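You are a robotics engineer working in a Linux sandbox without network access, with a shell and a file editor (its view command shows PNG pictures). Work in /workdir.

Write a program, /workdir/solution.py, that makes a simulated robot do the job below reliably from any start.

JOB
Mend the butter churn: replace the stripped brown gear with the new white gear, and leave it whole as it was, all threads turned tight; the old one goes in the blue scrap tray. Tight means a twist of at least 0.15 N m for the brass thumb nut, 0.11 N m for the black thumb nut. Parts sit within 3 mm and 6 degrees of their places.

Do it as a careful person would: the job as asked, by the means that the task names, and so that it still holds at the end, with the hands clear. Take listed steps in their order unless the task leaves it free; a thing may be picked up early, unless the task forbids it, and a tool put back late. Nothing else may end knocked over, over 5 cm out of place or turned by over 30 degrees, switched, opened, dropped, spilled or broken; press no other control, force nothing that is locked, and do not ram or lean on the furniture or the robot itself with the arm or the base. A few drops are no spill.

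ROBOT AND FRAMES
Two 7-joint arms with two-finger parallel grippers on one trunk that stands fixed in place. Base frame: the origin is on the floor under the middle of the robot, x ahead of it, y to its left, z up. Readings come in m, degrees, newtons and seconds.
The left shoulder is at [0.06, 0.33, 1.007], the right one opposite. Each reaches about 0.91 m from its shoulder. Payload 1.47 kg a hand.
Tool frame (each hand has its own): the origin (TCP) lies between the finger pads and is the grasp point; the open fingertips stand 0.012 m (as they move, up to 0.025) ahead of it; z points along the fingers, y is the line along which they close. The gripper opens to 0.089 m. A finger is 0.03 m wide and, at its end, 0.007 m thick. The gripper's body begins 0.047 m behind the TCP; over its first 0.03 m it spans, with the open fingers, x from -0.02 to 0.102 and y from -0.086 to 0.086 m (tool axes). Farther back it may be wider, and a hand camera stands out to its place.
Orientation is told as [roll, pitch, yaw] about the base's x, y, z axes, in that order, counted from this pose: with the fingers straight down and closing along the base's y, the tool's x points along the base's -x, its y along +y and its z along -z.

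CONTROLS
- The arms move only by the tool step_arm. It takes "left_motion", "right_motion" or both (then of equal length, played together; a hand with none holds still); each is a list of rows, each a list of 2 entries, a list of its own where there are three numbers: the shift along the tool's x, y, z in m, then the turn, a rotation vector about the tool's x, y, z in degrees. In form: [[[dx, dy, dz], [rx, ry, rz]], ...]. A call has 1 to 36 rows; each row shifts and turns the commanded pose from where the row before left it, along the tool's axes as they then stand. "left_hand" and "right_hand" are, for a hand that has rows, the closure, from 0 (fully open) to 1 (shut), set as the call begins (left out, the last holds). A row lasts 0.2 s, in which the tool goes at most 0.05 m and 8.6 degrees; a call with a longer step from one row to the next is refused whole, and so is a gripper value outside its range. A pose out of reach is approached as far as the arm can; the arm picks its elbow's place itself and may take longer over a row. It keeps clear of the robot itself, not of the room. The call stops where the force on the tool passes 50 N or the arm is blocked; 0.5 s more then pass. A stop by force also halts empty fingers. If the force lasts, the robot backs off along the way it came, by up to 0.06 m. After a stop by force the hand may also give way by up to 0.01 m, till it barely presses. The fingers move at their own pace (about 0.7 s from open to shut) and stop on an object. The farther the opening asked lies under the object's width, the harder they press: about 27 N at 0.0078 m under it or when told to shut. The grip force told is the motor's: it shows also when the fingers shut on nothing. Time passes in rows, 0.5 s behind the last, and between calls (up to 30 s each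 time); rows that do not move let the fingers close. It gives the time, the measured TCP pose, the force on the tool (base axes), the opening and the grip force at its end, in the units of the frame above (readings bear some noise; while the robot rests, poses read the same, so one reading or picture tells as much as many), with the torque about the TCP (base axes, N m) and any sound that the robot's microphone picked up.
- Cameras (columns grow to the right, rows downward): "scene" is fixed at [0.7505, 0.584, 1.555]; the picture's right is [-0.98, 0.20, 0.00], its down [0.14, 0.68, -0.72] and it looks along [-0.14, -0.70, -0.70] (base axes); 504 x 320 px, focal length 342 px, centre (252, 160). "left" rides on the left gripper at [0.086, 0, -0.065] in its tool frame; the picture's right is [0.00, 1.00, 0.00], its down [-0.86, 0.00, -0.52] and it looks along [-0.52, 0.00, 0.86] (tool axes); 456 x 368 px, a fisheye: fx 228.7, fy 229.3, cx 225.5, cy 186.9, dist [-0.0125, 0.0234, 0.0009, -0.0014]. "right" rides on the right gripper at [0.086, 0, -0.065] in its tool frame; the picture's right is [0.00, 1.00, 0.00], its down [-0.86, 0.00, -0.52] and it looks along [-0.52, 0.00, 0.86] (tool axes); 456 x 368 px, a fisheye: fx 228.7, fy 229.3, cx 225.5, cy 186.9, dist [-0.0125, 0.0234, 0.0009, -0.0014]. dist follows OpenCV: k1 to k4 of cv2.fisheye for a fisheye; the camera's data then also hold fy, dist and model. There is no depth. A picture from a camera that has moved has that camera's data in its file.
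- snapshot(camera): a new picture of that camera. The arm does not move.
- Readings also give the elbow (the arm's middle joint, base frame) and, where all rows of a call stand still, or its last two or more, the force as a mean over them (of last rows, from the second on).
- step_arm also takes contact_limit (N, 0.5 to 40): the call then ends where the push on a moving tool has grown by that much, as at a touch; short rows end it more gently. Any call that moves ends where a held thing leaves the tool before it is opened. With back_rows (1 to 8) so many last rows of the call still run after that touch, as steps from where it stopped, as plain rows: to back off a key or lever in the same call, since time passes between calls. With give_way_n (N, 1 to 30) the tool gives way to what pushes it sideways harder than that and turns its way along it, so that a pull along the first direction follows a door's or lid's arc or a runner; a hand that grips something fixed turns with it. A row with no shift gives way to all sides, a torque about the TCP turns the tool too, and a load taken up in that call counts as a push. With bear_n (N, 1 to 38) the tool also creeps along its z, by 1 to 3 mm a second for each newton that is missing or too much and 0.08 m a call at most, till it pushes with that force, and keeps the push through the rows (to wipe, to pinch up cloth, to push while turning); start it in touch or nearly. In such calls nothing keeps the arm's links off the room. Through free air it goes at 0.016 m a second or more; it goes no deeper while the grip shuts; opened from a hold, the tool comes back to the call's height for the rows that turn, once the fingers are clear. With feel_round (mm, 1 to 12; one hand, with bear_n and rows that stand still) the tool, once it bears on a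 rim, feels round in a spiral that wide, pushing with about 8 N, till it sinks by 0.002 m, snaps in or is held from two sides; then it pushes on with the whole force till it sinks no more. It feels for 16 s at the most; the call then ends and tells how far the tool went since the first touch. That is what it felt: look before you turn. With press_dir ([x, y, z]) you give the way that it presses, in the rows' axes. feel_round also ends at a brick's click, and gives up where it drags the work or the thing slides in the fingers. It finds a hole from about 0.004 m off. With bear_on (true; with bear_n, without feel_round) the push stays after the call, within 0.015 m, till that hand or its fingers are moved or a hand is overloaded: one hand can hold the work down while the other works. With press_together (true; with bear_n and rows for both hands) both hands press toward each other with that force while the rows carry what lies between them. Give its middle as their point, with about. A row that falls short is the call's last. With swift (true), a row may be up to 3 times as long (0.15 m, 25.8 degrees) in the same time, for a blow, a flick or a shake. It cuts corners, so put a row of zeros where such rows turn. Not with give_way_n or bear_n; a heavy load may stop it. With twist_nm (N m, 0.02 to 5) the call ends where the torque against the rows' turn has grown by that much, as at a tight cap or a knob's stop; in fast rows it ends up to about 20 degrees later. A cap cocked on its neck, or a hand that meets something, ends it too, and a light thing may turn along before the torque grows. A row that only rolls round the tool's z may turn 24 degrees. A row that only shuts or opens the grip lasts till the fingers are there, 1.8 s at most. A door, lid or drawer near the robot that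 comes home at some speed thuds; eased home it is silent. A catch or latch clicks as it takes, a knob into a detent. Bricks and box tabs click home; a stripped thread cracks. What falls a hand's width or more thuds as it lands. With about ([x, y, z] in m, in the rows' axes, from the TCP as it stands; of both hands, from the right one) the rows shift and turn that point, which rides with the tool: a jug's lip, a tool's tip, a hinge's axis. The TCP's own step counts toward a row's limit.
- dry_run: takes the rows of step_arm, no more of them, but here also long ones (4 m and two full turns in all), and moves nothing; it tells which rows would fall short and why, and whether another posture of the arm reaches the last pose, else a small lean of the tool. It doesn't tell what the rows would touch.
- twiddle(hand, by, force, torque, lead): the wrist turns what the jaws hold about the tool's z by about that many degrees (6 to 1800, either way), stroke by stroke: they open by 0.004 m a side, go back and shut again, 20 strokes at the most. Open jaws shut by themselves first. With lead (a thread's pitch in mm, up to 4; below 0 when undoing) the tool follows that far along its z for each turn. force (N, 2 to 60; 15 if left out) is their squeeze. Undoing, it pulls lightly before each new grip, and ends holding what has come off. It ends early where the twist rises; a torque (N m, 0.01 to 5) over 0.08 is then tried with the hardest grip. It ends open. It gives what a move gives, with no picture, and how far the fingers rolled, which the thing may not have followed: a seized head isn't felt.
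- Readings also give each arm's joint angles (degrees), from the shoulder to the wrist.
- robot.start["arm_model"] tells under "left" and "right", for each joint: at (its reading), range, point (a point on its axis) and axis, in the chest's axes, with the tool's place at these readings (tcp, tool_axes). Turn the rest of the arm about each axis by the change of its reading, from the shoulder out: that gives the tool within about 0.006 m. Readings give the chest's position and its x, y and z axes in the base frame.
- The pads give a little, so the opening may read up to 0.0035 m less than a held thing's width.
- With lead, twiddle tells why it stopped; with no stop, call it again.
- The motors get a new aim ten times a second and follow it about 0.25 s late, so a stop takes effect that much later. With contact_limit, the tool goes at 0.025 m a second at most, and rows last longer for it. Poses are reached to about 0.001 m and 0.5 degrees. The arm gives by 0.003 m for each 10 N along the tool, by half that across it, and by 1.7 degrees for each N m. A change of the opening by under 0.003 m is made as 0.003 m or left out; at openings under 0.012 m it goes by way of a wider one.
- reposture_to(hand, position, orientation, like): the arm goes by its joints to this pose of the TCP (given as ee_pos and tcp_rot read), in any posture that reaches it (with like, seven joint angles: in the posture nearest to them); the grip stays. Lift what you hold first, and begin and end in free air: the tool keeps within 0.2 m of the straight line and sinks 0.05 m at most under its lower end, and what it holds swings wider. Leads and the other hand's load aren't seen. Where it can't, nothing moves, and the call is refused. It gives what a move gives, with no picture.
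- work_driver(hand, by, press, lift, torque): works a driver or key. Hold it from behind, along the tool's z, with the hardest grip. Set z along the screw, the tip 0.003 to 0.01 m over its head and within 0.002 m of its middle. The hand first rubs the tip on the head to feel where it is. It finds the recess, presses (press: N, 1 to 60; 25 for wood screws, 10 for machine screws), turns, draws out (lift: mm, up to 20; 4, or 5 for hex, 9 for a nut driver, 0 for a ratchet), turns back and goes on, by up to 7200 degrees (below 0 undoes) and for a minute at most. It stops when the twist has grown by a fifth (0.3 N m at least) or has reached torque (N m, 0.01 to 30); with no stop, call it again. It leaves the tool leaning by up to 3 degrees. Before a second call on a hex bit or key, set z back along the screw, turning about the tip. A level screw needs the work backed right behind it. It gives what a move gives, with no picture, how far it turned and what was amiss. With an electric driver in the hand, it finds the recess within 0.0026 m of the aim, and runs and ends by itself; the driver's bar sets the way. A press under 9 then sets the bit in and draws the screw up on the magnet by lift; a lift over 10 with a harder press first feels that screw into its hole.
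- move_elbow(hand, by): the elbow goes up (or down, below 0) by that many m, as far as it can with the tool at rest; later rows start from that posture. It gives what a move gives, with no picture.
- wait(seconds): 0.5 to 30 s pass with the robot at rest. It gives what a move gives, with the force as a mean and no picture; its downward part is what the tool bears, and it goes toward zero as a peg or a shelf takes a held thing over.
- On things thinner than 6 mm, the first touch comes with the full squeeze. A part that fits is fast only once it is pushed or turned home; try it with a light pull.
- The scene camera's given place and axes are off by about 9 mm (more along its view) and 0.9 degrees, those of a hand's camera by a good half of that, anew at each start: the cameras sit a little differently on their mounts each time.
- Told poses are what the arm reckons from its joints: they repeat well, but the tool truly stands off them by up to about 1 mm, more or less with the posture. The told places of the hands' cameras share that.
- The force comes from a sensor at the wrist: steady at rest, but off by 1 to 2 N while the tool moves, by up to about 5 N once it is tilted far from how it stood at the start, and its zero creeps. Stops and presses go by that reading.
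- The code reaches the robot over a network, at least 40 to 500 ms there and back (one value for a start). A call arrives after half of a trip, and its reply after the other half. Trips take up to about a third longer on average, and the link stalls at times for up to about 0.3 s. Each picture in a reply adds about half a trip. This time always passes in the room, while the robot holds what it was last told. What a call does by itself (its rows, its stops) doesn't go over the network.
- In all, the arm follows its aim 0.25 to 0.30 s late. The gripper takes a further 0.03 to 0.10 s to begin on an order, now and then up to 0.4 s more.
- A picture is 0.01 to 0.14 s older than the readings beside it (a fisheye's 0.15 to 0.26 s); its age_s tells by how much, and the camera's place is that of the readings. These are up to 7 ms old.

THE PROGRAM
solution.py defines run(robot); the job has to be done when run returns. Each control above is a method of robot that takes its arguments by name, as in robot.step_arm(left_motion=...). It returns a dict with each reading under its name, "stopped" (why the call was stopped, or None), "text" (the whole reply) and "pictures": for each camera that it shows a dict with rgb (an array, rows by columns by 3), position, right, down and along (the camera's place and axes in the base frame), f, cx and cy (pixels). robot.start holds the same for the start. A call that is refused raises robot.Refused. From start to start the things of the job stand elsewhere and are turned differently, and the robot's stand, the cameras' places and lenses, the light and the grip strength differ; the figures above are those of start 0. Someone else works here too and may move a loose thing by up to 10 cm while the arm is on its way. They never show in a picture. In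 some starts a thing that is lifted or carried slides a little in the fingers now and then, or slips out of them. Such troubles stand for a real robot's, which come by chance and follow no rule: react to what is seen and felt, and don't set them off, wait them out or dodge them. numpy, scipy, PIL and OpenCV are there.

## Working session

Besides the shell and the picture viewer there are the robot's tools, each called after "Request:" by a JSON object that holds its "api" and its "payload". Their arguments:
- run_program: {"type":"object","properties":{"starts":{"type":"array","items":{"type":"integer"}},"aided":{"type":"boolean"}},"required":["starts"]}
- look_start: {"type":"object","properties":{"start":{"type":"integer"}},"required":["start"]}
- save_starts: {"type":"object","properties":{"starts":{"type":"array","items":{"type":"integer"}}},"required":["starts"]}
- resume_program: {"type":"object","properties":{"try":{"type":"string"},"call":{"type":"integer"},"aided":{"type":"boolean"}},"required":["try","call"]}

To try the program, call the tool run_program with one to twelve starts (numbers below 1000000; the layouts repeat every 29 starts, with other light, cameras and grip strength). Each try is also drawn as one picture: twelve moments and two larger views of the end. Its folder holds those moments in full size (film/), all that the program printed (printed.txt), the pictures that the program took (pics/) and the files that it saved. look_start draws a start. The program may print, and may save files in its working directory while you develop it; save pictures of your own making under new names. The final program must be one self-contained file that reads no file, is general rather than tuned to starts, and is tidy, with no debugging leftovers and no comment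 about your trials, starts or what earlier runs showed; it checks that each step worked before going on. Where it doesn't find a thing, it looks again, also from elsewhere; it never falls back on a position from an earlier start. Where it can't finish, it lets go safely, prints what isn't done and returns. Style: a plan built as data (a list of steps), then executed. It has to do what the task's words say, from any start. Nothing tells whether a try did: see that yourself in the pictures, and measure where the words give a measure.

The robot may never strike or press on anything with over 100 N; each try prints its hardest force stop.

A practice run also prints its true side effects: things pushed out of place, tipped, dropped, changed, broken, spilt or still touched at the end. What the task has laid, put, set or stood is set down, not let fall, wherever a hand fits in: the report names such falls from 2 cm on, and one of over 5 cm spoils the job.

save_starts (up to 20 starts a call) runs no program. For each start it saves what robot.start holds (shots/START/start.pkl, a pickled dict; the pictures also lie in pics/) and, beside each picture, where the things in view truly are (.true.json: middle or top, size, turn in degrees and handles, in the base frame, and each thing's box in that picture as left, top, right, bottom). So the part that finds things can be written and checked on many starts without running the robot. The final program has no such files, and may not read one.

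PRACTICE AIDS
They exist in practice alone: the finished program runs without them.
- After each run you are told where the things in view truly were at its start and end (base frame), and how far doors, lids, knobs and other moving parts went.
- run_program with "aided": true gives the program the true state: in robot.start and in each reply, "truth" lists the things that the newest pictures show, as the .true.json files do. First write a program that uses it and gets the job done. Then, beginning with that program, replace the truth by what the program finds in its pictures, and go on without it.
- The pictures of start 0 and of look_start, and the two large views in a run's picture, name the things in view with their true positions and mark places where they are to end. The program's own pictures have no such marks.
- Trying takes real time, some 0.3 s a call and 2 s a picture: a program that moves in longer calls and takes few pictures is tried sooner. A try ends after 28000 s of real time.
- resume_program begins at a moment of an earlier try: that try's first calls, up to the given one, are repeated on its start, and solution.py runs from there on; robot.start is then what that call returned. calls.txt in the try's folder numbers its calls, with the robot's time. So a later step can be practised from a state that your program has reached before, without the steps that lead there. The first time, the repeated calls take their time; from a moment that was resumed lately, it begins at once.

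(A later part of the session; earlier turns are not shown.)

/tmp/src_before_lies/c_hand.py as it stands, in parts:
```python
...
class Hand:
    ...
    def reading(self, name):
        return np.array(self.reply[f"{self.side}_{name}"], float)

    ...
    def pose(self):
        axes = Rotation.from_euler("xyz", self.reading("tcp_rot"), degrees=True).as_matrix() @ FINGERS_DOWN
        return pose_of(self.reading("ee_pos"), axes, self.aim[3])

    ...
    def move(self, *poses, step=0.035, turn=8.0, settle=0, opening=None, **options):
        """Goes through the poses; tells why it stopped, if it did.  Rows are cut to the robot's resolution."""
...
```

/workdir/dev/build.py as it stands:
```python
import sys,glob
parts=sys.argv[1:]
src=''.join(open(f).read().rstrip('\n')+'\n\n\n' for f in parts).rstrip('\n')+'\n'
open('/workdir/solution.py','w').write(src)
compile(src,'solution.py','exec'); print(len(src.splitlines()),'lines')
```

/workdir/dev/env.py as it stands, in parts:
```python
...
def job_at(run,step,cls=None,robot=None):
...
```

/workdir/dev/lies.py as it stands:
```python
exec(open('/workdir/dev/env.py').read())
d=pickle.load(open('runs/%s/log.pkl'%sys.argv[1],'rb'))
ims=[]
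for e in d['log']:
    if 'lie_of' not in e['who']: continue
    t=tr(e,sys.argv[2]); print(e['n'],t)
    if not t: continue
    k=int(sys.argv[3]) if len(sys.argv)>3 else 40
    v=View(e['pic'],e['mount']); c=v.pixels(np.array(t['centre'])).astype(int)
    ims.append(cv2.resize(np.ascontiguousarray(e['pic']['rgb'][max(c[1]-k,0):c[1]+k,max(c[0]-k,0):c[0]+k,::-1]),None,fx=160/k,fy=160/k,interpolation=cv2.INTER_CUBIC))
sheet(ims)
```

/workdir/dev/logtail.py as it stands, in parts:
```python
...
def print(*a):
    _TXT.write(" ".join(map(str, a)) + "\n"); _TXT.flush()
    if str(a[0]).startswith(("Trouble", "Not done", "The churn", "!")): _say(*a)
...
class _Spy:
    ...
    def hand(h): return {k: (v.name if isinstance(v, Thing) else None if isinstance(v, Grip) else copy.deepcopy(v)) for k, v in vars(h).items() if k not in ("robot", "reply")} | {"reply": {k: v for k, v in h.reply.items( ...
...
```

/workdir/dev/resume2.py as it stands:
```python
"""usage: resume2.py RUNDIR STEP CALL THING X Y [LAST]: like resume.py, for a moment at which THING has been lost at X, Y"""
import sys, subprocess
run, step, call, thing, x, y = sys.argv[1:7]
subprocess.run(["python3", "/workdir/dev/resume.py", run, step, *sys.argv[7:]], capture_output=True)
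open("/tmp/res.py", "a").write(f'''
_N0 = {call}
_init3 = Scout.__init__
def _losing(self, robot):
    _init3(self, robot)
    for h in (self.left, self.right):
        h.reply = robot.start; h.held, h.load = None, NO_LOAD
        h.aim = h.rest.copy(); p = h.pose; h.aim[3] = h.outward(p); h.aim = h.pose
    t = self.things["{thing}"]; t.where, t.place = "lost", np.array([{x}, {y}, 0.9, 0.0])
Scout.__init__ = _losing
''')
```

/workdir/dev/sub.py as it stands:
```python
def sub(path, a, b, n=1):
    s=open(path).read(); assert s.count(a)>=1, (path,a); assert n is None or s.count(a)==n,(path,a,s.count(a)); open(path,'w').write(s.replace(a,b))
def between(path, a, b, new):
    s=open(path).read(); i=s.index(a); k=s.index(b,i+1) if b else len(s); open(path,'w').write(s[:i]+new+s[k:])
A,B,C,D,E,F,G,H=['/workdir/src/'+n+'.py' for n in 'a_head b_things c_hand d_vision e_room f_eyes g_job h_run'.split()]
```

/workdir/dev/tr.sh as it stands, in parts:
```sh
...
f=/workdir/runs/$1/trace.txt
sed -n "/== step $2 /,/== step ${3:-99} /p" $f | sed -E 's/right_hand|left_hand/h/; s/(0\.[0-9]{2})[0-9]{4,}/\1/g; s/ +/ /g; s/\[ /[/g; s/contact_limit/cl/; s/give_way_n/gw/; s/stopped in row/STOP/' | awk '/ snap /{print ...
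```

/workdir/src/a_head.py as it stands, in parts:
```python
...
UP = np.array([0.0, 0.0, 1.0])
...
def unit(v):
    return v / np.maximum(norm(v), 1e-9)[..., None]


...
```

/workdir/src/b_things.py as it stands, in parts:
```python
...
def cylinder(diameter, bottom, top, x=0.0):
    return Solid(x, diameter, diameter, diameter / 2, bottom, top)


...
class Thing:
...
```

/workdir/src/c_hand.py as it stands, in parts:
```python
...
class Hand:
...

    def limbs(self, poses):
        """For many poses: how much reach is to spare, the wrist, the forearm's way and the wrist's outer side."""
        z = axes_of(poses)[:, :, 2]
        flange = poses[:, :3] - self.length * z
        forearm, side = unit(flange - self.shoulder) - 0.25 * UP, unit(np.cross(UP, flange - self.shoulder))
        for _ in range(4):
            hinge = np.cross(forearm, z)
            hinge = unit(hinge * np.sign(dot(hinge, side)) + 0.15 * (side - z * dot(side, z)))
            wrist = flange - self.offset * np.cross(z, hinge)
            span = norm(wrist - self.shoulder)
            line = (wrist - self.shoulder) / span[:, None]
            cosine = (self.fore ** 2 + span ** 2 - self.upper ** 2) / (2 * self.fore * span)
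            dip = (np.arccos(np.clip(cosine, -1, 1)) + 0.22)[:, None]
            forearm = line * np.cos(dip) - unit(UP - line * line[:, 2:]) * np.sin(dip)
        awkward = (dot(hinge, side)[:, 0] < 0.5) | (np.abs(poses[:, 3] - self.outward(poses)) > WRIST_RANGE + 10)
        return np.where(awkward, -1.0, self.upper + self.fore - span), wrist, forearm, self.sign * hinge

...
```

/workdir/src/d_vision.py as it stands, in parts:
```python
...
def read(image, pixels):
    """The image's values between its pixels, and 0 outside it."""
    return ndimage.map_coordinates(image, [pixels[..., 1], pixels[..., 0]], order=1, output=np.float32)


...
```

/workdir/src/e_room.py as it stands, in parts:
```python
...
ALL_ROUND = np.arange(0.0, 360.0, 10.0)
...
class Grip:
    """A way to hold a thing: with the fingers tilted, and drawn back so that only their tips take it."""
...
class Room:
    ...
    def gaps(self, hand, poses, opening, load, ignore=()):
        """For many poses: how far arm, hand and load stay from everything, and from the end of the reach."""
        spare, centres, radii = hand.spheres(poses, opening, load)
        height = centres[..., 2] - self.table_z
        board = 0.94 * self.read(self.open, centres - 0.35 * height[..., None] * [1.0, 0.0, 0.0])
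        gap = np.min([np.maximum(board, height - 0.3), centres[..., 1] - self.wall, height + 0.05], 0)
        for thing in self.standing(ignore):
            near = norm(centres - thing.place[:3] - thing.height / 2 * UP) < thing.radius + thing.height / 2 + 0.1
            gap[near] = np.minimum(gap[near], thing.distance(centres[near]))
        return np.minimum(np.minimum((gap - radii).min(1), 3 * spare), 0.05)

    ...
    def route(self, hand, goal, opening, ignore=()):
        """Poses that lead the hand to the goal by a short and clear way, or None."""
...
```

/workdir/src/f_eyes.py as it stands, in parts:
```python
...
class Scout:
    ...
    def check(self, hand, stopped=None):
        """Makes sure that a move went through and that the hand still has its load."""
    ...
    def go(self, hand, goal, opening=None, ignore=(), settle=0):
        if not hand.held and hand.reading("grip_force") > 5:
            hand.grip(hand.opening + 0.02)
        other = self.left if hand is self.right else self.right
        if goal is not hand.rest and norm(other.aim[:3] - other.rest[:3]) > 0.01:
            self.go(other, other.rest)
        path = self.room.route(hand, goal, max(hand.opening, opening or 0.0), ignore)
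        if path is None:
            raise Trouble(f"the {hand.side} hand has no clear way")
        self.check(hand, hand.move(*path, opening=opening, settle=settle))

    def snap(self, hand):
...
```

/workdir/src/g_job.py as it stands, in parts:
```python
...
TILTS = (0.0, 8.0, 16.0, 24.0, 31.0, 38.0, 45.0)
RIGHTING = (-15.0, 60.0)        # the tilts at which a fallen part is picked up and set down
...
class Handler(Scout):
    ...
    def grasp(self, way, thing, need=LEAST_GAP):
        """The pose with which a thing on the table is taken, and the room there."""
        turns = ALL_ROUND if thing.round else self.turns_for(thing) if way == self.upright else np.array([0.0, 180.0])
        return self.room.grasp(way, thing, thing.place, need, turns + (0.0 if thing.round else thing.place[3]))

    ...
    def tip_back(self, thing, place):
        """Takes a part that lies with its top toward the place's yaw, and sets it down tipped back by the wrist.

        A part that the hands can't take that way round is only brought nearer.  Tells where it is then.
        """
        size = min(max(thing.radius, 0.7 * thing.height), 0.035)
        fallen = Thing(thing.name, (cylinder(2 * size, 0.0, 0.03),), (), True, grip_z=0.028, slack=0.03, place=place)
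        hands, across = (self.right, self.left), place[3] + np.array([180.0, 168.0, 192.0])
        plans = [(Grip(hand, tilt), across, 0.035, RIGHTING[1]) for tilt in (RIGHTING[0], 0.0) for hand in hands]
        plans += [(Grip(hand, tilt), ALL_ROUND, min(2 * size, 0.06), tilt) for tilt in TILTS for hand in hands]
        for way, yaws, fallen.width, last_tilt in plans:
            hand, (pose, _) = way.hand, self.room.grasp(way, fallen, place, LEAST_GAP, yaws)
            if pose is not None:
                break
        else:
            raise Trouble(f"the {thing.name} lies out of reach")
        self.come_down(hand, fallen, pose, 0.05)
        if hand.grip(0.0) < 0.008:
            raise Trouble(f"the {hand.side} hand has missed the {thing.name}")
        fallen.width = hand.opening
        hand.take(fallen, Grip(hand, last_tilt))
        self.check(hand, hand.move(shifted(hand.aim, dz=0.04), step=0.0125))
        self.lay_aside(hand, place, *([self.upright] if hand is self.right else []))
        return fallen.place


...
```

View /workdir/runs/042_start93/film.png

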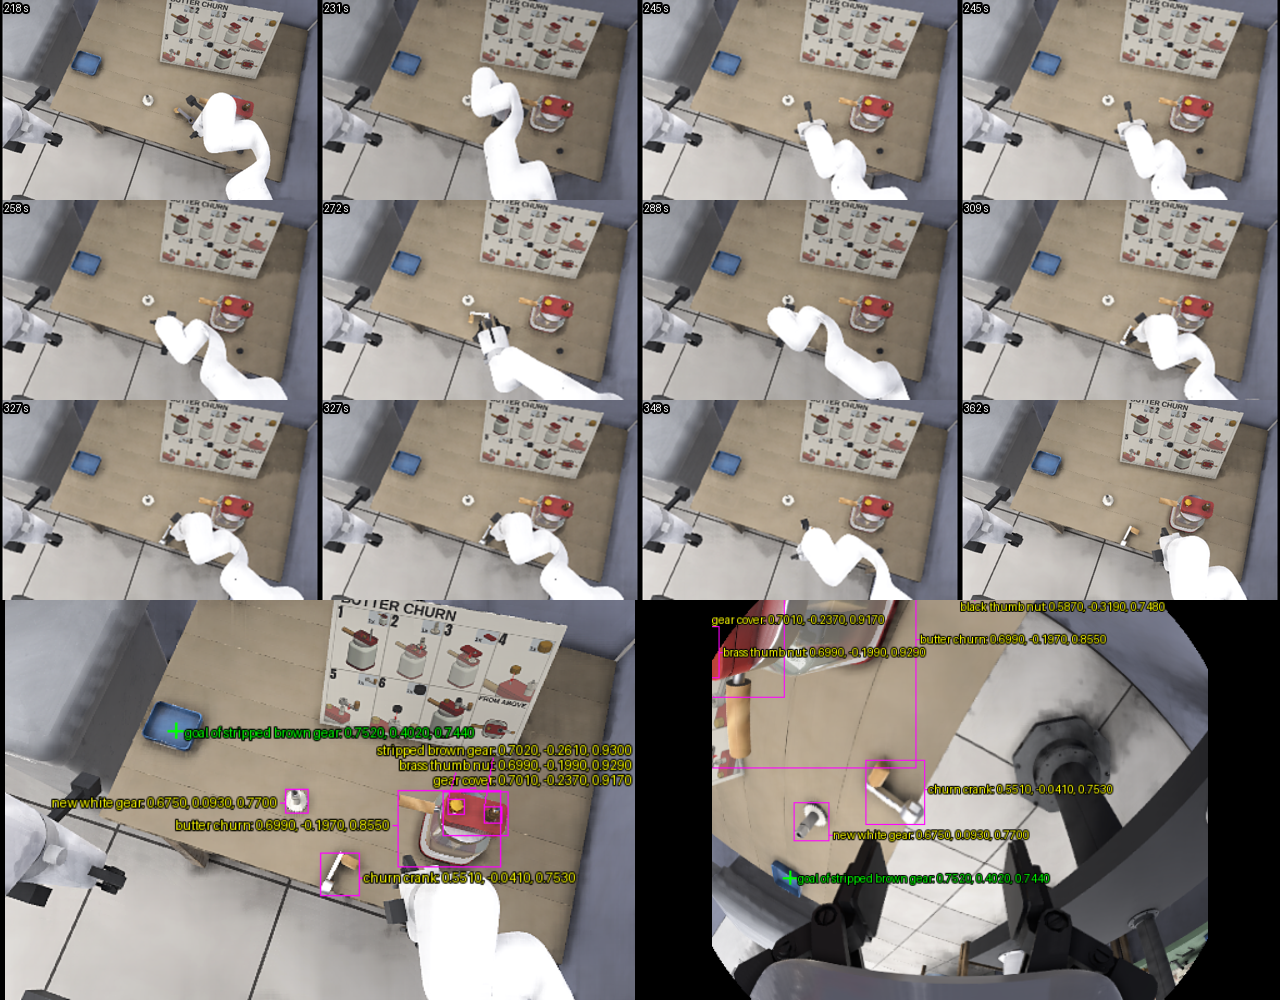

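```bash
cd /workdir && ls runs/042_start93 runs/042_start93/film; sed -n 118,122p runs/042_start93/calls.txt | cut -c1-400; tail -4 runs/042_start93/trace.txt | cut -c1-250; cat dev/kin.py | head -30
```

```text
runs/042_start93:
calls.txt
film
film.png
log.pkl
pics
printed.txt
solution.py
trace.txt

runs/042_start93/film:
00_218s.png
01_231s.png
02_245s.png
03_245s.png
04_258s.png
05_272s.png
06_288s.png
07_309s.png
08_327s.png
09_327s.png
10_348s.png
11_362s.png
118 259.0 s step_arm
119 260.4 s step_arm
120 266.5 s step_arm
121 269.5 s step_arm
122 270.5 s step_arm
#158 t359 l clear_hands>go>move 3r {} p[0.3898 0.2794 1.1266] r[  0.    0.1 179.9] F[-0.1  0.5 -0.4] T[-0.08  0.    0.  ] w0.0888 j3 0.4 
#159 t362 r clear_hands>go>move 17r {} p[ 0.5027 -0.1613  0.9562] r[ -7.   -4.2 117.8] F[ 0.5 -0.7  0.1] T[0.07 0.1  0.01] w0.0608 j3 105.7 stopped in row 10 (right hand): the arm was blocked (forearm on someth
Trouble at 'take the hands away': the right hand was stopped: stopped in row 10 (right hand): the arm was blocked (forearm on something outside); the commanded pose is now the measured one
Not done: take off the crank
import numpy as np
from scipy.spatial.transform import Rotation as Rot
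from scipy.optimize import least_squares
class Arm:
    def __init__(s,m,chest):
        s.at=np.radians(m['at']); s.rng=np.radians(m['range']); s.pt=np.array(m['point']); s.ax=np.array(m['axis']); s.ax/=np.linalg.norm(s.ax,axis=1)[:,None]
        s.tcp=np.array(m['tcp']); s.R=np.array(m['tool_axes']).T; s.chest=np.array(chest)
    def fk(s,q,pts=False):
        R=np.eye(3); t=np.zeros(3); P=[]
        Rs=Rot.from_rotvec(s.ax*(q-s.at)[:,None]).as_matrix()
        for i in range(7):
            P.append(R@s.pt[i]+t+s.chest)
            t=R@(s.pt[i]-Rs[i]@s.pt[i])+t; R=R@Rs[i]
        if pts: return np.array(P)
        return R@s.tcp+t+s.chest, R@s.R
    def ik(s,p,R,q0,w=1e-3):
        def f(q):
            a,b=s.fk(q)
            return np.r_[a-p,0.2*Rot.from_matrix(b.T@R).as_rotvec(),w*(q-q0)]
        r=least_squares(f,np.clip(q0,s.rng[:,0]+0.06,s.rng[:,1]-0.06),bounds=(s.rng[:,0]+0.05,s.rng[:,1]-0.05))
        return r.x,np.linalg.norm(r.fun[:6])
```

```bash
cd /workdir && python3 - <<'EOF'
exec(open('dev/sub.py').read())
sub(C,'''    def limbs(self, poses):''','''    def raise_elbow(self):
        """Brings the elbow back over the line from shoulder to wrist, if it has swung aside."""
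        side = unit(np.cross(UP, self.limbs(self.pose[None])[1][0] - self.shoulder))
        print("   elbow", (self.reading("elbow") - self.shoulder) @ side, self.reading("elbow"))
        if abs((self.reading("elbow") - self.shoulder) @ side) > 0.06:
            self.reply = self.robot.move_elbow(hand=self.side, by=0.2)
            print("   raised", (self.reading("elbow") - self.shoulder) @ side, self.reading("elbow"), self.pose - self.aim)

    def limbs(self, poses):''')
sub(F,'''        path = self.room.route(hand, goal, max(hand.opening, opening or 0.0), ignore)
''','''        hand.raise_elbow()
        path = self.room.route(hand, goal, max(hand.opening, opening or 0.0), ignore)
''')
sub(E,'''centres[..., 1] - self.wall, height + 0.05], 0)''','''centres[..., 1] - self.wall, height + 0.05 * fine], 0)''')
sub(E,'''        height = centres[..., 2] - self.table_z
''','''        height, fine = centres[..., 2] - self.table_z, radii < 0.01       # fingertips and load may touch the table
''')
EOF
python3 dev/resume2.py 038_start93 4 101 "crank" 0.618 -0.183 4 && python3 dev/build.py src/*.py dev/logtail.py /tmp/res.py
```

```text
1707 lines
```

Request:
{"api": "resume_program", "payload": {"try": "038_start93", "call": 101, "aided": true}}

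```text
start 93: the program ran to its end; ended at 308 s after 40 calls; force stops 0; side effects: none; picture: runs/043_start93/film.png
truly, at the start (base frame, m): butter churn middle [0.699, -0.197, 0.855], turned -87.0 degrees; new white gear middle [0.675, 0.093, 0.77], turned -60.0 degrees; gear cover middle [0.701, -0.236, 0.917], turned -87.0 degrees; churn crank middle [0.704, -0.293, 0.963], turned -87.0 degrees; brass thumb nut middle [0.699, -0.198, 0.929], turned -87.0 degrees; black thumb nut middle [0.702, -0.261, 0.969], turned -87.0 degrees; stripped brown gear middle [0.702, -0.261, 0.93], turned -87.0 degrees; churn scrap top [0.752, 0.402, 0.744], turned -91.0 degrees
truly, at the end (base frame, m): butter churn middle [0.699, -0.197, 0.855], turned -87.0 degrees; new white gear middle [0.675, 0.093, 0.77], turned -60.0 degrees; gear cover middle [0.701, -0.237, 0.917], turned -87.0 degrees; churn crank middle [0.581, 0.007, 0.762], turned -59.0 degrees; brass thumb nut middle [0.699, -0.199, 0.929], turned -87.0 degrees; black thumb nut middle [0.587, -0.319, 0.748], turned -174.0 degrees; stripped brown gear middle [0.702, -0.261, 0.93], turned -86.0 degrees; churn scrap top [0.752, 0.402, 0.744], turned -91.0 degrees
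The churn is mended.
```

```bash
cd /workdir && sed -E 's/right_hand|left_hand/h/; s/ +/ /g' runs/043_start93/trace.txt | grep -E "elbow|raised|lie |go>move|search" | cut -c1-140; python3 dev/lies.py 043_start93 'churn crank' 100 | cut -c1-130; sed -E 's/ +/ /g' runs/032_start73/trace.txt runs/033_start73/trace.txt 2>/dev/null| grep -B6 "forearm" | cut -c1-170 | head -20
```

```text
 elbow -0.03117218451821866 [ 0.216 -0.3108 1.26 ]
#102 t222 r locate>go>move 9r {} p[ 0.5612 -0.2071 0.8782] r[ 0.4 11.9 -165.1] F[0.3 0.1 0. ] T[-0.02 0.05 0. ] w0.0556 j3 15.8 
 search 0.59 [ 0.646 -0.101 0.7394 75. ]
 elbow -0.01175137784161409 [ 0.1531 -0.319 1.29 ]
#104 t225 r locate>go>move 7r {} p[ 0.5815 -0.1019 0.8547] r[ 0.2 0. -158.9] F[0. 0. 0.] T[-0.03 0.01 0. ] w0.0556 j3 17.9 
 search 0.63 [ 0.6428 -0.1019 0.7394 67.5 ]
 search 0.6 [ 0.6436 -0.1008 0.7394 67.5 ]
lie (np.float32(0.7225569), Lie(tip=160.0, spin=180.0, grip=(0.0, 0.0, 0.01)), array([ 0.6466, -0.0979, 0.7394, 72. ]))
 elbow -0.031991088074465164 [ 0.2322 -0.2892 1.2461]
#106 t230 r come_down>go>move 20r {'h': 0.031531531531531654} p[ 0.6502 -0.0783 0.813 ] r[ 0.2 23.8 80.4] F[0.1 0.2 0. ] T[-0.05 0.03 -0.01]
 elbow 0.012540328326233944 [ 0.293 -0.189 1.1259]
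#110 t241 r put>go>move 22r {} p[ 0.5949 -0.0237 0.8157] r[ 0. 24. -149.9] F[0.2 0.1 0.1] T[-0.03 0.04 0.01] w0.03 j3 15.9 
 elbow -0.038789033171643554 [ 0.2309 -0.2771 1.2451]
#114 t249 r locate>go>move 7r {} p[ 0.5089 -0.0674 0.8554] r[ 0.1 0. -150.2] F[ 0.3 0. -0.1] T[-0.02 0.06 0.01] w0.0556 j3 25.7 
 search 0.53 [ 0.5988 -0.0209 0.7394 202.5 ]
 search 0.53 [ 0.5992 -0.0223 0.7394 202.5 ]
lie (np.float32(0.7302672), Lie(tip=160.0, spin=180.0, grip=(0.0, 0.0, 0.01)), array([ 0.5959, -0.0246, 0.7394, 198. ]))
 elbow -0.03612244246534309 [ 0.196 -0.292 1.2688]
#116 t255 r come_down>go>move 23r {'h': 0.3130630630630631} p[ 0.583 -0.026 0.8168] r[ 0. -15.2 5.8] F[ 0.2 -0.3 0.1] T[0.03 0.04 0.02] w0.0
 elbow -0.09728899884944366 [ 0.2791 -0.3111 1.208 ]
#120 t262 r put>go>raise_elbow 0r {'hand': 'right', 'by': 0.2} p[ 0.5958 -0.0249 0.809 ] r[ 0. -14.9 5.8] F[ 0.4 -0.3 -0.5] T[0.03 0.05 0.03
 raised -0.05372662596332552 [ 0.2561 -0.2741 1.224 ] [-0.0001 -0.0004 0.0002 -0.1582 -0.074 -0.0197]
#121 t268 r put>go>move 23r {} p[ 0.5953 -0.0254 0.8154] r[ -0.1 60. -149.9] F[ 0.5 0.1 -0.3] T[-0.07 0.07 0.04] w0.03 j3 -0.8 
 elbow 0.0018877038014019213 [ 0.2671 -0.2118 1.1861]
#125 t276 r locate>go>move 11r {} p[ 0.5603 -0.038 0.8558] r[ -0.2 -0.1 -150.2] F[ 0.5 -0.2 0. ] T[0.02 0.07 0. ] w0.056 j3 1.9 
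 search 0.58 [ 0.6771 -0.0052 0.7394 135. ]
 elbow -0.0041164477842018975 [ 0.2189 -0.2421 1.243 ]
#127 t278 r locate>go>move 4r {} p[ 0.5818 -0.0271 0.8551] r[ -0.2 -0.1 -152.2] F[ 0.4 -0.2 0.1] T[0.02 0.07 0. ] w0.056 j3 1.6 
 search 0.56 [ 0.6764 -0.0104 0.7394 120. ]
 search 0.56 [ 0.677 -0.0109 0.7394 120. ]
lie (np.float32(0.61776084), Lie(tip=90.0, spin=-90.0, grip=(0.067, 0.0, 0.03)), array([ 0.6296, 0.0571, 0.7394, 198. ]))
 elbow -0.003132937639155676 [ 0.2349 -0.2322 1.227 ]
#129 t285 r come_down>go>move 25r {'h': 0.3130630630630631} p[0.6173 0.0527 0.8171] r[ 0. -14.9 17.9] F[ 0.3 -0.1 0.1] T[-0.01 0.06 0.02] w0
 elbow -0.06647992960608456 [ 0.2939 -0.2461 1.171 ]
#133 t292 r put>go>raise_elbow 0r {'hand': 'right', 'by': 0.2} p[0.6296 0.0572 0.8089] r[ 0. -14.9 17.9] F[ 0.4 -0.2 -0.5] T[0.01 0.07 0.02]
 raised -0.04572891858090245 [ 0.282 -0.2291 1.178 ] [-0. 0.0001 0.0001 -0.0485 -0.0802 -0.0128]
#134 t298 r put>go>move 24r {} p[ 0.595 -0.0253 0.8151] r[ -0.1 60. -150. ] F[ 0.2 -0.1 -0.3] T[-0.04 0.03 0.04] w0.0208 j3 16.9 
 elbow -0.04520096887091322 [ 0.2831 -0.256 1.1901]
#138 t306 r locate>go>move 11r {} p[ 0.5651 -0.0429 0.8546] r[ 0.1 -0.1 -150.5] F[ 0.6 -0.2 -0.2] T[0.02 0.1 0.01] w0.0468 j3 -18.9 
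 search 0.97 [ 0.5661 0.0336 0.7394 300. ]
 elbow 0.03463768183438497 [ 0.2019 -0.2092 1.239 ]
#140 t308 r locate>go>move 5r {} p[ 0.5069 -0.0389 0.8553] r[ 0.1 0.1 -144.2] F[ 0.5 -0.1 -0.1] T[-0.01 0.09 0. ] w0.0468 j3 -17.6 
 search 1.04 [ 0.5645 0.0343 0.7394 300. ]
 search 1.05 [ 0.5654 0.0336 0.7394 300. ]
103 {'name': 'churn crank', 'centre': [0.657, -0.068, 0.751], 'size': [0.092, 0.03, 0.045], 'yaw': 71.0, 'tilt': 160, 'foot_top_z'
105 {'name': 'churn crank', 'centre': [0.657, -0.068, 0.751], 'size': [0.092, 0.03, 0.045], 'yaw': 71.0, 'tilt': 160, 'foot_top_z'
115 {'name': 'churn crank', 'centre': [0.566, -0.036, 0.751], 'size': [0.092, 0.03, 0.045], 'yaw': -159.0, 'tilt': 160, 'foot_top_
126 {'name': 'churn crank', 'centre': [0.649, 0.02, 0.753], 'size': [0.092, 0.03, 0.045], 'yaw': 107.0, 'tilt': 90, 'foot_top_z': 
128 {'name': 'churn crank', 'centre': [0.649, 0.02, 0.753], 'size': [0.092, 0.03, 0.045], 'yaw': 107.0, 'tilt': 90, 'foot_top_z': 
139 {'name': 'churn crank', 'centre': [0.581, 0.007, 0.762], 'size': [0.092, 0.03, 0.045], 'yaw': -59.0, 'tilt': 0, 'foot_top_z': 
141 {'name': 'churn crank', 'centre': [0.581, 0.007, 0.762], 'size': [0.092, 0.03, 0.045], 'yaw': -59.0, 'tilt': 0, 'foot_top_z': 
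 note brass nut [ 0.5529 -0.494 0.7397 0. ]
#273 t616 r come_down>go>move 19r {'right_hand': 0.4369369369369369} p[ 0.5394 -0.4775 0.7908] r[ 0.1 45.1 130. ] F[ 2.2 2. -1. ] T[-0.31 0.16 -0.33] w0.05 j3 9.1 
#274 t618 r pick>come_down>move 7r {'contact_limit': 5} p[ 0.5529 -0.4937 0.7694] r[ 0.1 45.1 130. ] F[ 2. 2.3 -1.1] T[-0.35 0.12 -0.34] w0.0496 j3 8.4 
#275 t619 r pick>seize>grip 1r {'right_hand': 1.0} p[ 0.5529 -0.4935 0.7696] r[ 0.1 45.1 130. ] F[ 1.8 2.4 -1.2] T[-0.33 0.11 -0.32] w0.0235 j3 8.4 
#276 t620 r hand_on>pick>move 3r {} p[ 0.5529 -0.4938 0.795 ] r[ 0.1 45.1 130. ] F[ 2.1 2.1 -1.7] T[-0.34 0.13 -0.34] w0.0235 j3 8.1 
#277 t623 r put>go>move 9r {} p[ 0.5647 -0.4002 0.7977] r[ -0.1 45.1 170.1] F[ 2.2 2. -1.5] T[-0.24 0.11 -0.26] w0.0235 j3 27.3 
#278 t626 r put>feel>move 10r {'contact_limit': 3} p[ 0.5676 -0.3941 0.7857] r[ 0.8 45.8 171.6] F[ 2.2 1.7 -1.3] T[-0.22 0.14 -0.25] w0.0235 j3 30.2 stopped in row 7 (rig
```

```bash
cd /workdir && python3 - <<'EOF'
exec(open('dev/sub.py').read())
sub(F,'''        hand.raise_elbow()
''','')
sub(F,'''        self.check(hand, hand.move(*path, opening=opening, settle=settle))
''','''        stopped = hand.move(*path, opening=opening, settle=settle)
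        hand.raise_elbow()
        self.check(hand, stopped)
''')
sub(C,"@ side) > 0.06:","@ side) > 0.05:")
EOF
python3 dev/resume2.py 038_start93 7 194 "brown gear" 0.65 -0.214 7 && python3 dev/build.py src/*.py dev/logtail.py /tmp/res.py
```

```text
1708 lines
```

Request:
{"api": "resume_program", "payload": {"try": "038_start93", "call": 194, "aided": true}}

```text
start 93: the program ran to its end; ended at 446 s after 16 calls; force stops 0; side effects: churn worn gear was dropped, not set down; picture: runs/044_start93/film.png
truly, at the start (base frame, m): butter churn middle [0.699, -0.197, 0.855], turned -87.0 degrees; new white gear middle [0.675, 0.093, 0.77], turned -60.0 degrees; gear cover middle [0.701, -0.236, 0.917], turned -87.0 degrees; churn crank middle [0.704, -0.293, 0.963], turned -87.0 degrees; brass thumb nut middle [0.699, -0.198, 0.929], turned -87.0 degrees; black thumb nut middle [0.702, -0.261, 0.969], turned -87.0 degrees; stripped brown gear middle [0.702, -0.261, 0.93], turned -87.0 degrees; churn scrap top [0.752, 0.402, 0.744], turned -91.0 degrees
truly, at the end (base frame, m): butter churn middle [0.699, -0.197, 0.855], turned -86.0 degrees; new white gear middle [0.675, 0.093, 0.77], turned -60.0 degrees; gear cover middle [0.581, -0.024, 0.745], turned -140.0 degrees; churn crank middle [0.657, -0.068, 0.751], turned 71.0 degrees; brass thumb nut middle [0.564, -0.115, 0.747], turned 154.0 degrees; black thumb nut middle [0.587, -0.319, 0.748], turned -174.0 degrees; stripped brown gear middle [0.601, -0.254, 0.756], turned 144.0 degrees; churn scrap top [0.752, 0.402, 0.744], turned -91.0 degrees
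Trouble at 'put the brown gear in the tray': the brown gear lies out of reach
Trouble at 'put the brown gear in the tray': the brown gear lies out of reach
Trouble at 'put the brown gear in the tray': the brown gear lies out of reach
Trouble at 'put the brown gear in the tray': the brown gear lies out of reach
Trouble at 'put the brown gear in the tray': the brown gear lies out of reach
Trouble at 'put the brown gear in the tray': the brown gear lies out of reach
Not done: put the brown gear in the tray
```

```bash
cd /workdir && sed -E 's/right_hand|left_hand/h/; s/ +/ /g' runs/044_start93/trace.txt | grep -E "lie |go>move|search" | cut -c1-140 | head -8; python3 dev/lies.py 044_start93 'stripped brown gear' 150 | cut -c1-150 | head -2; python3 - <<'EOF'
import cv2
im=cv2.imread('/tmp/m.png'); e=cv2.imread(sorted(__import__('glob').glob('/workdir/runs/044_start93/film/*'))[-1])
import numpy as np
cv2.imwrite('/tmp/m.png',np.hstack([im[:320,:640],e[:320]]))
EOF
```

```text
#195 t431 r locate>go>move 9r {} p[ 0.5613 -0.2323 0.8472] r[ 0. 12.1 -168.8] F[ 0.5 -0.1 0. ] T[0. 0.07 0. ] w0.046 j3 3.1 
 search 0.49 [ 0.588 -0.25 0.7394 0. ]
#197 t433 r locate>go>move 5r {} p[ 0.5049 -0.2635 0.8646] r[ 0.1 0. -171.7] F[ 0.6 -0.1 0. ] T[ 0. 0.09 -0.01] w0.046 j3 2.1 
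 search 0.54 [ 0.5915 -0.2462 0.7394 0. ]
 search 0.54 [ 0.5917 -0.245 0.7394 0. ]
lie (np.float32(0.8275146), Lie(tip=108.0, spin=0.0, grip=(0.0, 0.0, 0.035)), array([ 0.607 , -0.2591, 0.7394, 324. ]))
#199 t435 r locate>go>move 4r {} p[ 0.5064 -0.2582 0.8644] r[ 0.1 0. -171. ] F[ 0.6 -0.1 0.2] T[-0.01 0.09 0. ] w0.046 j3 2.4 
 search 0.56 [ 0.5897 -0.247 0.7394 0. ]
196 {'name': 'stripped brown gear', 'centre': [0.601, -0.254, 0.756], 'size': [0.047, 0.047, 0.06], 'yaw': 144.0, 'tilt': 108, 'foot_top_z': [0.724, 0
198 {'name': 'stripped brown gear', 'centre': [0.601, -0.254, 0.756], 'size': [0.047, 0.047, 0.06], 'yaw': 144.0, 'tilt': 108, 'foot_top_z': [0.724, 0
```

View /tmp/m.png

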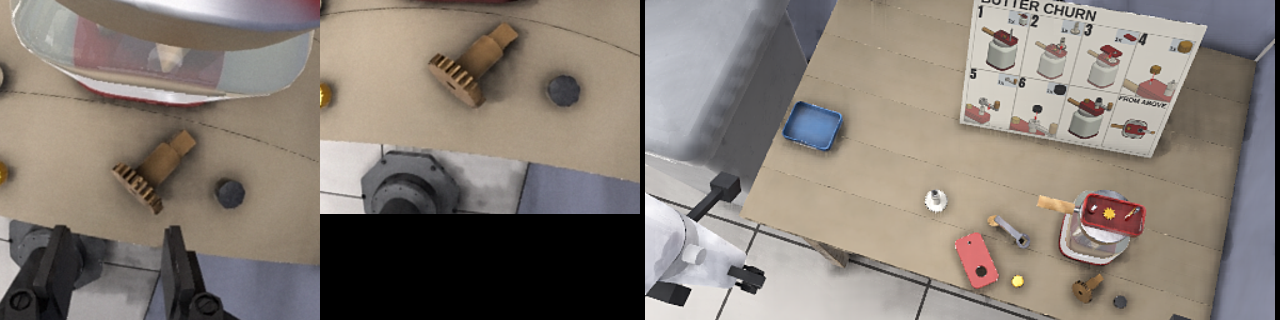

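```bash
cd /workdir && cat > /tmp/a.py <<'EOF'
exec(open('/workdir/dev/env.py').read())
job,L=job_at('038_start93',7)
g=job.things['brown gear']; g.where='lost'
place=np.array([0.607,-0.2591,0.7394,324.])
print({n:(t.where,t.place) for n,t in job.things.items()})
for width in (0.02,0.03,0.06):
  for name,yaws in (('fwd',place[3]+np.array([180,168,192.])),('rev',place[3]+np.array([0,-12,12.])),('all',ALL_ROUND)):
    f=Thing('x',(cylinder(0.07,0,0.03),),(),True,width=width,grip_z=0.028,slack=0.03,place=place)
    out=[]
    for tilt in (-15,*TILTS,55):
        p,r=job.room.grasp(Grip(job.right,tilt),f,place,-1,yaws); out.append(round(r*1000))
    print(width,name,out)
EOF
python3 /tmp/a.py
```

```text
{'churn': ('table', array([  0.7007,  -0.2303,   0.7394, 273.1311])), 'tray': ('table', array([ 0.75  ,  0.4   ,  0.7394, 90.    ])), 'white gear': ('table', array([0.675 , 0.095 , 0.7394, 0.    ])), 'brown gear': ('lost', array([  0.7024,  -0.2617,   0.8994, 273.1311])), 'cover': ('table', array([  0.5805,  -0.0246,   0.7394, 220.1318])), 'crank': ('table', array([ 0.644 , -0.1032,  0.7394, 70.3728])), 'brass nut': ('table', array([  0.5646,  -0.1152,   0.7394, 145.5804])), 'black nut': ('table', array([ 0.5862, -0.3194,  0.7394,  0.    ]))}
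0.02 fwd [-33, -17, -11, -16, -11, -7, 0, 2, 2]
0.02 rev [0, -18, -27, -35, -40, -46, -48, -51, -73]
0.02 all [1, -14, -14, -11, -10, -5, -2, 2, 12]
0.03 fwd [-33, -19, -12, -16, -13, -9, 0, 1, 0]
0.03 rev [0, -19, -28, -35, -40, -47, -50, -53, -73]
0.03 all [1, -14, -16, -11, -10, -7, -6, 2, 12]
0.06 fwd [-33, -20, -17, -16, -19, -15, 0, -2, -3]
0.06 rev [-1, -23, -31, -35, -44, -50, -56, -59, -73]
0.06 all [0, -18, -16, -15, -15, -13, -11, 1, 10]
```

```bash
cd /workdir && python3 - <<'EOF'
exec(open('dev/sub.py').read())
sub(G,'''for tilt in TILTS for hand in hands]''','''
                  for tilt in (*TILTS, RIGHTING[1] - 5) for hand in hands]''')
sub(G,'''min(2 * size, 0.06), tilt) 
''','''min(2 * size, 0.06), tilt)
''')
EOF
python3 dev/resume2.py 038_start93 7 194 "brown gear" 0.65 -0.214 7 && python3 dev/build.py src/*.py dev/logtail.py /tmp/res.py
```

```text
1709 lines
```

Request:
{"api": "resume_program", "payload": {"try": "038_start93", "call": 194, "aided": true}}

```text
start 93: the program ran to its end; ended at 518 s after 46 calls; force stops 0; side effects: pressed on yard wall with the arm or base; picture: runs/045_start93/film.png
truly, at the start (base frame, m): butter churn middle [0.699, -0.197, 0.855], turned -87.0 degrees; new white gear middle [0.675, 0.093, 0.77], turned -60.0 degrees; gear cover middle [0.701, -0.236, 0.917], turned -87.0 degrees; churn crank middle [0.704, -0.293, 0.963], turned -87.0 degrees; brass thumb nut middle [0.699, -0.198, 0.929], turned -87.0 degrees; black thumb nut middle [0.702, -0.261, 0.969], turned -87.0 degrees; stripped brown gear middle [0.702, -0.261, 0.93], turned -87.0 degrees; churn scrap top [0.752, 0.402, 0.744], turned -91.0 degrees
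truly, at the end (base frame, m): butter churn middle [0.699, -0.197, 0.855], turned -86.0 degrees; new white gear middle [0.675, 0.093, 0.77], turned -60.0 degrees; gear cover middle [0.581, -0.024, 0.745], turned -140.0 degrees; churn crank middle [0.657, -0.068, 0.751], turned 71.0 degrees; brass thumb nut middle [0.564, -0.115, 0.747], turned 154.0 degrees; black thumb nut middle [0.587, -0.319, 0.748], turned -174.0 degrees; stripped brown gear middle [0.568, 0.113, 0.77], turned 24.0 degrees; churn scrap top [0.752, 0.402, 0.744], turned -91.0 degrees
Trouble at 'put the brown gear in the tray': the right hand was stopped: stopped in row 8 (right hand): the arm was blocked; the commanded pose is now the measured one
Trouble at 'put the brown gear in the tray': the right hand was stopped: stopped in row 8 (right hand): the arm was blocked (forearm on something outside); the commanded pose is now the measured one
Trouble at 'put the brown gear in the tray': the right hand was stopped: stopped in row 8 (right hand): the arm was blocked (forearm on something outside); the commanded pose is now the measured one
Trouble at 'put the brown gear in the tray': the right hand was stopped: stopped in row 7 (right hand): the arm was blocked (forearm on something outside); the commanded pose is now the measured one
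Trouble at 'put the brown gear in the tray': the right hand was stopped: stopped in row 11 (right hand): the arm was blocked (forearm on something outside); the commanded pose is now the measured one
Trouble at 'put the brown gear in the tray': the right hand was stopped: stopped in row 3 (right hand): the arm was blocked (forearm on something outside); the commanded pose is now the measured one
Trouble at 'take the hands away': the right hand was stopped: stopped in row 4 (right hand): the arm was blocked; the commanded pose is now the measured one
Not done: put the brown gear in the tray
```

```bash
cd /workdir && sed -E 's/right_hand|left_hand/h/; s/ +/ /g' runs/045_start93/trace.txt | grep -vE "search|fit|note| snap " | cut -c1-165 | sed -E 's/F\[.*T\[[^]]*\]//' | sed -n 1,75p
```

```text
#195 t431 r locate>go>move 9r {} p[ 0.5611 -0.2324 0.8478] r[ 0. 12.1 -168.9]  w0.046 j3 3.1 
 elbow -0.003184591066705153 [ 0.1631 -0.313 1.286 ]
#197 t433 r locate>go>move 5r {} p[ 0.5054 -0.2638 0.8644] r[ 0.3 0.2 -171.7]  w0.046 j3 2.1 
 elbow -0.0015520792964617044 [ 0.1342 -0.3202 1.2951]
lie (np.float32(0.84351426), Lie(tip=108.0, spin=0.0, grip=(0.0, 0.0, 0.035)), array([ 0.6065, -0.259 , 0.7394, 324. ]))
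#199 t438 r come_down>go>move 11r {'h': 0.031531531531531654} p[ 0.5594 -0.244 0.8518] r[ 4.4 39.4 -157.2]  w0.086 j3 57.1 stopped 
 elbow -0.04592173931185797 [ 0.168 -0.3692 1.282 ]
Trouble at 'put the brown gear in the tray': the right hand was stopped: stopped in row 8 (right hand): the arm was blocked; the commanded pose is now the measured o
#200 t440 r locate>go>move 9r {} p[ 0.5047 -0.2619 0.8648] r[ -0.2 0.2 -171.1]  w0.086 j3 15.7 
 elbow -0.006400321486704065 [ 0.1338 -0.3251 1.2949]
lie (np.float32(0.83691233), Lie(tip=108.0, spin=0.0, grip=(0.0, 0.0, 0.035)), array([ 0.6062, -0.2588, 0.7394, 324. ]))
#202 t443 r come_down>go>move 11r {'h': 0.031531531531531654} p[ 0.5442 -0.2446 0.8379] r[ 1.8 35.1 -158.5]  w0.086 j3 66.1 stopped i
 elbow -0.05181700806028188 [ 0.174 -0.379 1.278]
#203 t444 r come_down>go>raise_elbow 0r {'hand': 'right', 'by': 0.2} p[ 0.5438 -0.2471 0.8367] r[ 1.8 35. -158.6]  w0.086 j3 60.1 
 raised -0.04061016975166035 [ 0.1649 -0.368 1.2829] [-0.0004 -0.0025 -0.0012 -0.0983 -0.074 -0.094 ]
Trouble at 'put the brown gear in the tray': the right hand was stopped: stopped in row 8 (right hand): the arm was blocked (forearm on something outside); the comma
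#204 t447 r locate>go>move 8r {} p[ 0.5016 -0.2618 0.8638] r[ 0.1 0. -171. ]  w0.086 j3 15.1 
 elbow -0.005289717473033408 [ 0.132 -0.324 1.296]
lie (np.float32(0.85577804), Lie(tip=108.0, spin=0.0, grip=(0.0, 0.0, 0.035)), array([ 0.6063, -0.2586, 0.7394, 324. ]))
#206 t449 r come_down>go>move 11r {'h': 0.031531531531531654} p[ 0.5463 -0.2461 0.8396] r[ 2. 35. -158.3]  w0.086 j3 66.7 stoppe
 elbow -0.05319224872154543 [ 0.1749 -0.3811 1.2769]
#207 t452 r come_down>go>raise_elbow 0r {'hand': 'right', 'by': 0.2} p[ 0.5437 -0.2346 0.8385] r[ 2. 34.8 -158.3]  w0.086 j3 58.2 
 raised -0.029981444495176045 [ 0.168 -0.358 1.283] [-0.0026 0.0115 -0.0011 0.0038 -0.1863 -0.0725]
Trouble at 'put the brown gear in the tray': the right hand was stopped: stopped in row 8 (right hand): the arm was blocked (forearm on something outside); the comma
#208 t454 r locate>go>move 8r {} p[ 0.5036 -0.2456 0.8634] r[ -0.2 -0.2 -170.5]  w0.086 j3 1.7 
 elbow -0.0005791718029470037 [ 0.1358 -0.3161 1.294 ]
lie (np.float32(0.8919917), Lie(tip=108.0, spin=0.0, grip=(0.0, 0.0, 0.035)), array([ 0.6051, -0.2585, 0.7394, 324. ]))
#210 t457 r come_down>go>move 9r {'h': 0.031531531531531654} p[ 0.5503 -0.2475 0.8109] r[ -0.6 32.2 -161.7]  w0.086 j3 54.2 stopped
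 elbow -0.04459060307060916 [ 0.1981 -0.3729 1.267 ]
Trouble at 'put the brown gear in the tray': the right hand was stopped: stopped in row 7 (right hand): the arm was blocked (forearm on something outside); the comma
#211 t460 r locate>go>move 8r {} p[ 0.5028 -0.2601 0.8644] r[ 0. 0.3 -170.9]  w0.086 j3 -14.1 
 elbow 0.00457077306959036 [ 0.1309 -0.314 1.296 ]
lie (np.float32(0.84703565), Lie(tip=108.0, spin=0.0, grip=(0.0, 0.0, 0.035)), array([ 0.6064, -0.2589, 0.7394, 324. ]))
#213 t463 r come_down>go>move 10r {'h': 0.031531531531531654} p[ 0.5679 -0.2732 0.7958] r[ -0.4 54.9 -160.5]  w0.086 j3 -9.6 
 elbow 0.033292846903480736 [ 0.1921 -0.308 1.2731]
#214 t466 r tip_back>come_down>move 11r {'contact_limit': 5} p[ 0.6065 -0.2587 0.7677] r[ -0.4 54.8 -160.5]  w0.086 j3 -9.3 
#215 t468 r retrieve>tip_back>grip 1r {'h': 1.0} p[ 0.6064 -0.2584 0.7679] r[ 0.4 54.8 -159.7]  w0.0672 j3 -9.5 
#216 t469 r retrieve>tip_back>move 4r {} p[ 0.6058 -0.2587 0.8073] r[ 0.5 54.8 -159.7]  w0.0672 j3 -9.3 
#217 t474 r put>go>move 15r {} p[0.5637 0.126 0.8135] r[ 0.4 54.8 -139.5]  w0.0672 j3 -29.1 
 elbow 0.08388535743820652 [ 0.1608 -0.1179 1.1891]
#218 t476 r put>go>raise_elbow 0r {'hand': 'right', 'by': 0.2} p[0.5637 0.1258 0.8135] r[ 0.4 54.8 -139.6]  w0.0672 j3 -22.2 
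 raised 0.06174432024358046 [ 0.1781 -0.132 1.196 ] [-0.0011 0.0003 -0.0004 0.2064 -0.0898 -0.1785]
#219 t479 r put>feel>move 14r {'contact_limit': 3} p[0.5643 0.1264 0.768 ] r[ 0.4 54.8 -139.6]  w0.0672 j3 -31.2 stopped in row 14
#220 t480 r put>release>grip 1r {'h': 0.031531531531531654} p[0.5642 0.1264 0.768 ] r[ 0.4 54.8 -139.6]  w0.086 j3 -31.2 
#221 t481 r put>release>move 2r {} p[0.5351 0.1018 0.7936] r[ 0.4 54.8 -139.5]  w0.086 j3 -34.8 
#222 t484 r locate>go>move 10r {} p[0.4996 0.0685 0.8642] r[ 0.2 0. -138. ]  w0.086 j3 -55.5 
 elbow 0.1174077635684259 [ 0.125 -0.1121 1.1991]
#223 t486 r locate>go>raise_elbow 0r {'hand': 'right', 'by': 0.2} p[0.4998 0.0687 0.8643] r[ 0.2 0.1 -138. ]  w0.086 j3 -21.4 
 raised 0.0394557387401784 [ 0.174 -0.1729 1.233 ] [-0.0005 0.0004 -0.0001 -0.0578 0.1822 -0.0237]
lie (np.float32(0.7968904), Lie(tip=108.0, spin=0.0, grip=(0.0, 0.0, 0.035)), array([ 0.5687, 0.1127, 0.7394, 324. ]))
#225 t490 r come_down>go>move 15r {'h': 0.3130630630630631} p[0.5771 0.1032 0.8173] r[ 0. -15. 132.3]  w0.0608 j3 -24.4 
 elbow 0.042562623614882 [ 0.2521 -0.1422 1.1362]
#226 t493 r tip_back>come_down>move 12r {'contact_limit': 5} p[0.5686 0.1128 0.7688] r[ 0. -15. 131.8]  w0.0608 j3 -22.8 
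#227 t494 r retrieve>tip_back>grip 1r {'h': 1.0} p[0.5685 0.1129 0.7688] r[ 0. -15. 131.8]  w0.0196 j3 -22.9 
#228 t495 r retrieve>tip_back>move 4r {} p[0.568 0.1126 0.8084] r[ 0.1 -15. 131.8]  w0.0196 j3 -23.4 
#229 t500 r put>go>move 16r {} p[0.5646 0.1103 0.8155] r[ 0.2 60. -139.7]  w0.0196 j3 39.3 
 elbow -0.09583818372437274 [ 0.3052 -0.2391 1.1498]
#230 t501 r put>go>raise_elbow 0r {'hand': 'right', 'by': 0.2} p[0.5647 0.1106 0.8147] r[ 0.3 59.9 -139.7]  w0.0196 j3 16.0 
 raised -0.037434335007925444 [ 0.2669 -0.195 1.1731] [-0.0002 0.0007 -0.0001 0.1651 -0.0595 -0.0764]
#231 t503 r put>feel>move 14r {'contact_limit': 3} p[0.5645 0.1101 0.7901] r[ 0.2 59.9 -139.8]  w0.0196 j3 15.8 stopped in row 9 (r
#232 t505 r put>release>grip 1r {'h': 0.4864864864864865} p[0.5645 0.1101 0.79 ] r[ 0.2 59.9 -139.8]  w0.0452 j3 15.8 
#233 t506 r put>release>move 2r {} p[0.5342 0.0844 0.8132] r[ 0.2 59.9 -139.8]  w0.0452 j3 16.9 
#234 t508 r locate>go>move 11r {} p[0.4996 0.0537 0.8651] r[ 0.1 -0.2 -138.9]  w0.0452 j3 -24.0 
 elbow 0.04325680358925304 [ 0.169 -0.1771 1.2379]
== step 7 scrap ('brown gear',)
#236 t512 r go>go>move 15r {} p[ 0.4284 -0.1612 1.0335] r[ -0.1 0. -165.5]  w0.0452 j3 -32.5 stopped in row 11 (right hand): the arm 
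 elbow -0.05005889628768156 [ 0.0639 -0.383 1.3 ]
#237 t512 r go>go>raise_elbow 0r {'hand': 'right', 'by': 0.2} p[ 0.4287 -0.1616 1.0337] r[ -0.1 -0.1 -165.5]  w0.0452 j3 -32.5 
 raised -0.05005889628768156 [ 0.0639 -0.383 1.3 ] [ 0.0003 -0.0004 0.0002 -0.0001 -0.0968 -0.025 ]
Trouble at 'put the brown gear in the tray': the right hand was stopped: stopped in row 11 (right hand): the arm was blocked (forearm on something outside); the comm
== step 7 scrap ('brown gear',)
#238 t515 r go>go>move 7r {} p[ 0.422 -0.1645 1.0365] r[ 0.9 -0.8 -165.7]  w0.0452 j3 -25.8 stopped in row 3 (right hand): the arm 
 elbow -0.03915143017975725 [ 0.056 -0.3748 1.3011]
Trouble at 'put the brown gear in the tray': the right hand was stopped: stopped in row 3 (right hand): the arm was blocked (forearm on something outside); the comma
#239 t516 l clear_hands>go>move 3r {} p[0.3897 0.2654 1.1293] r[ -0.5 0.6 178.1]  w0.0888 j3 1.9 
```

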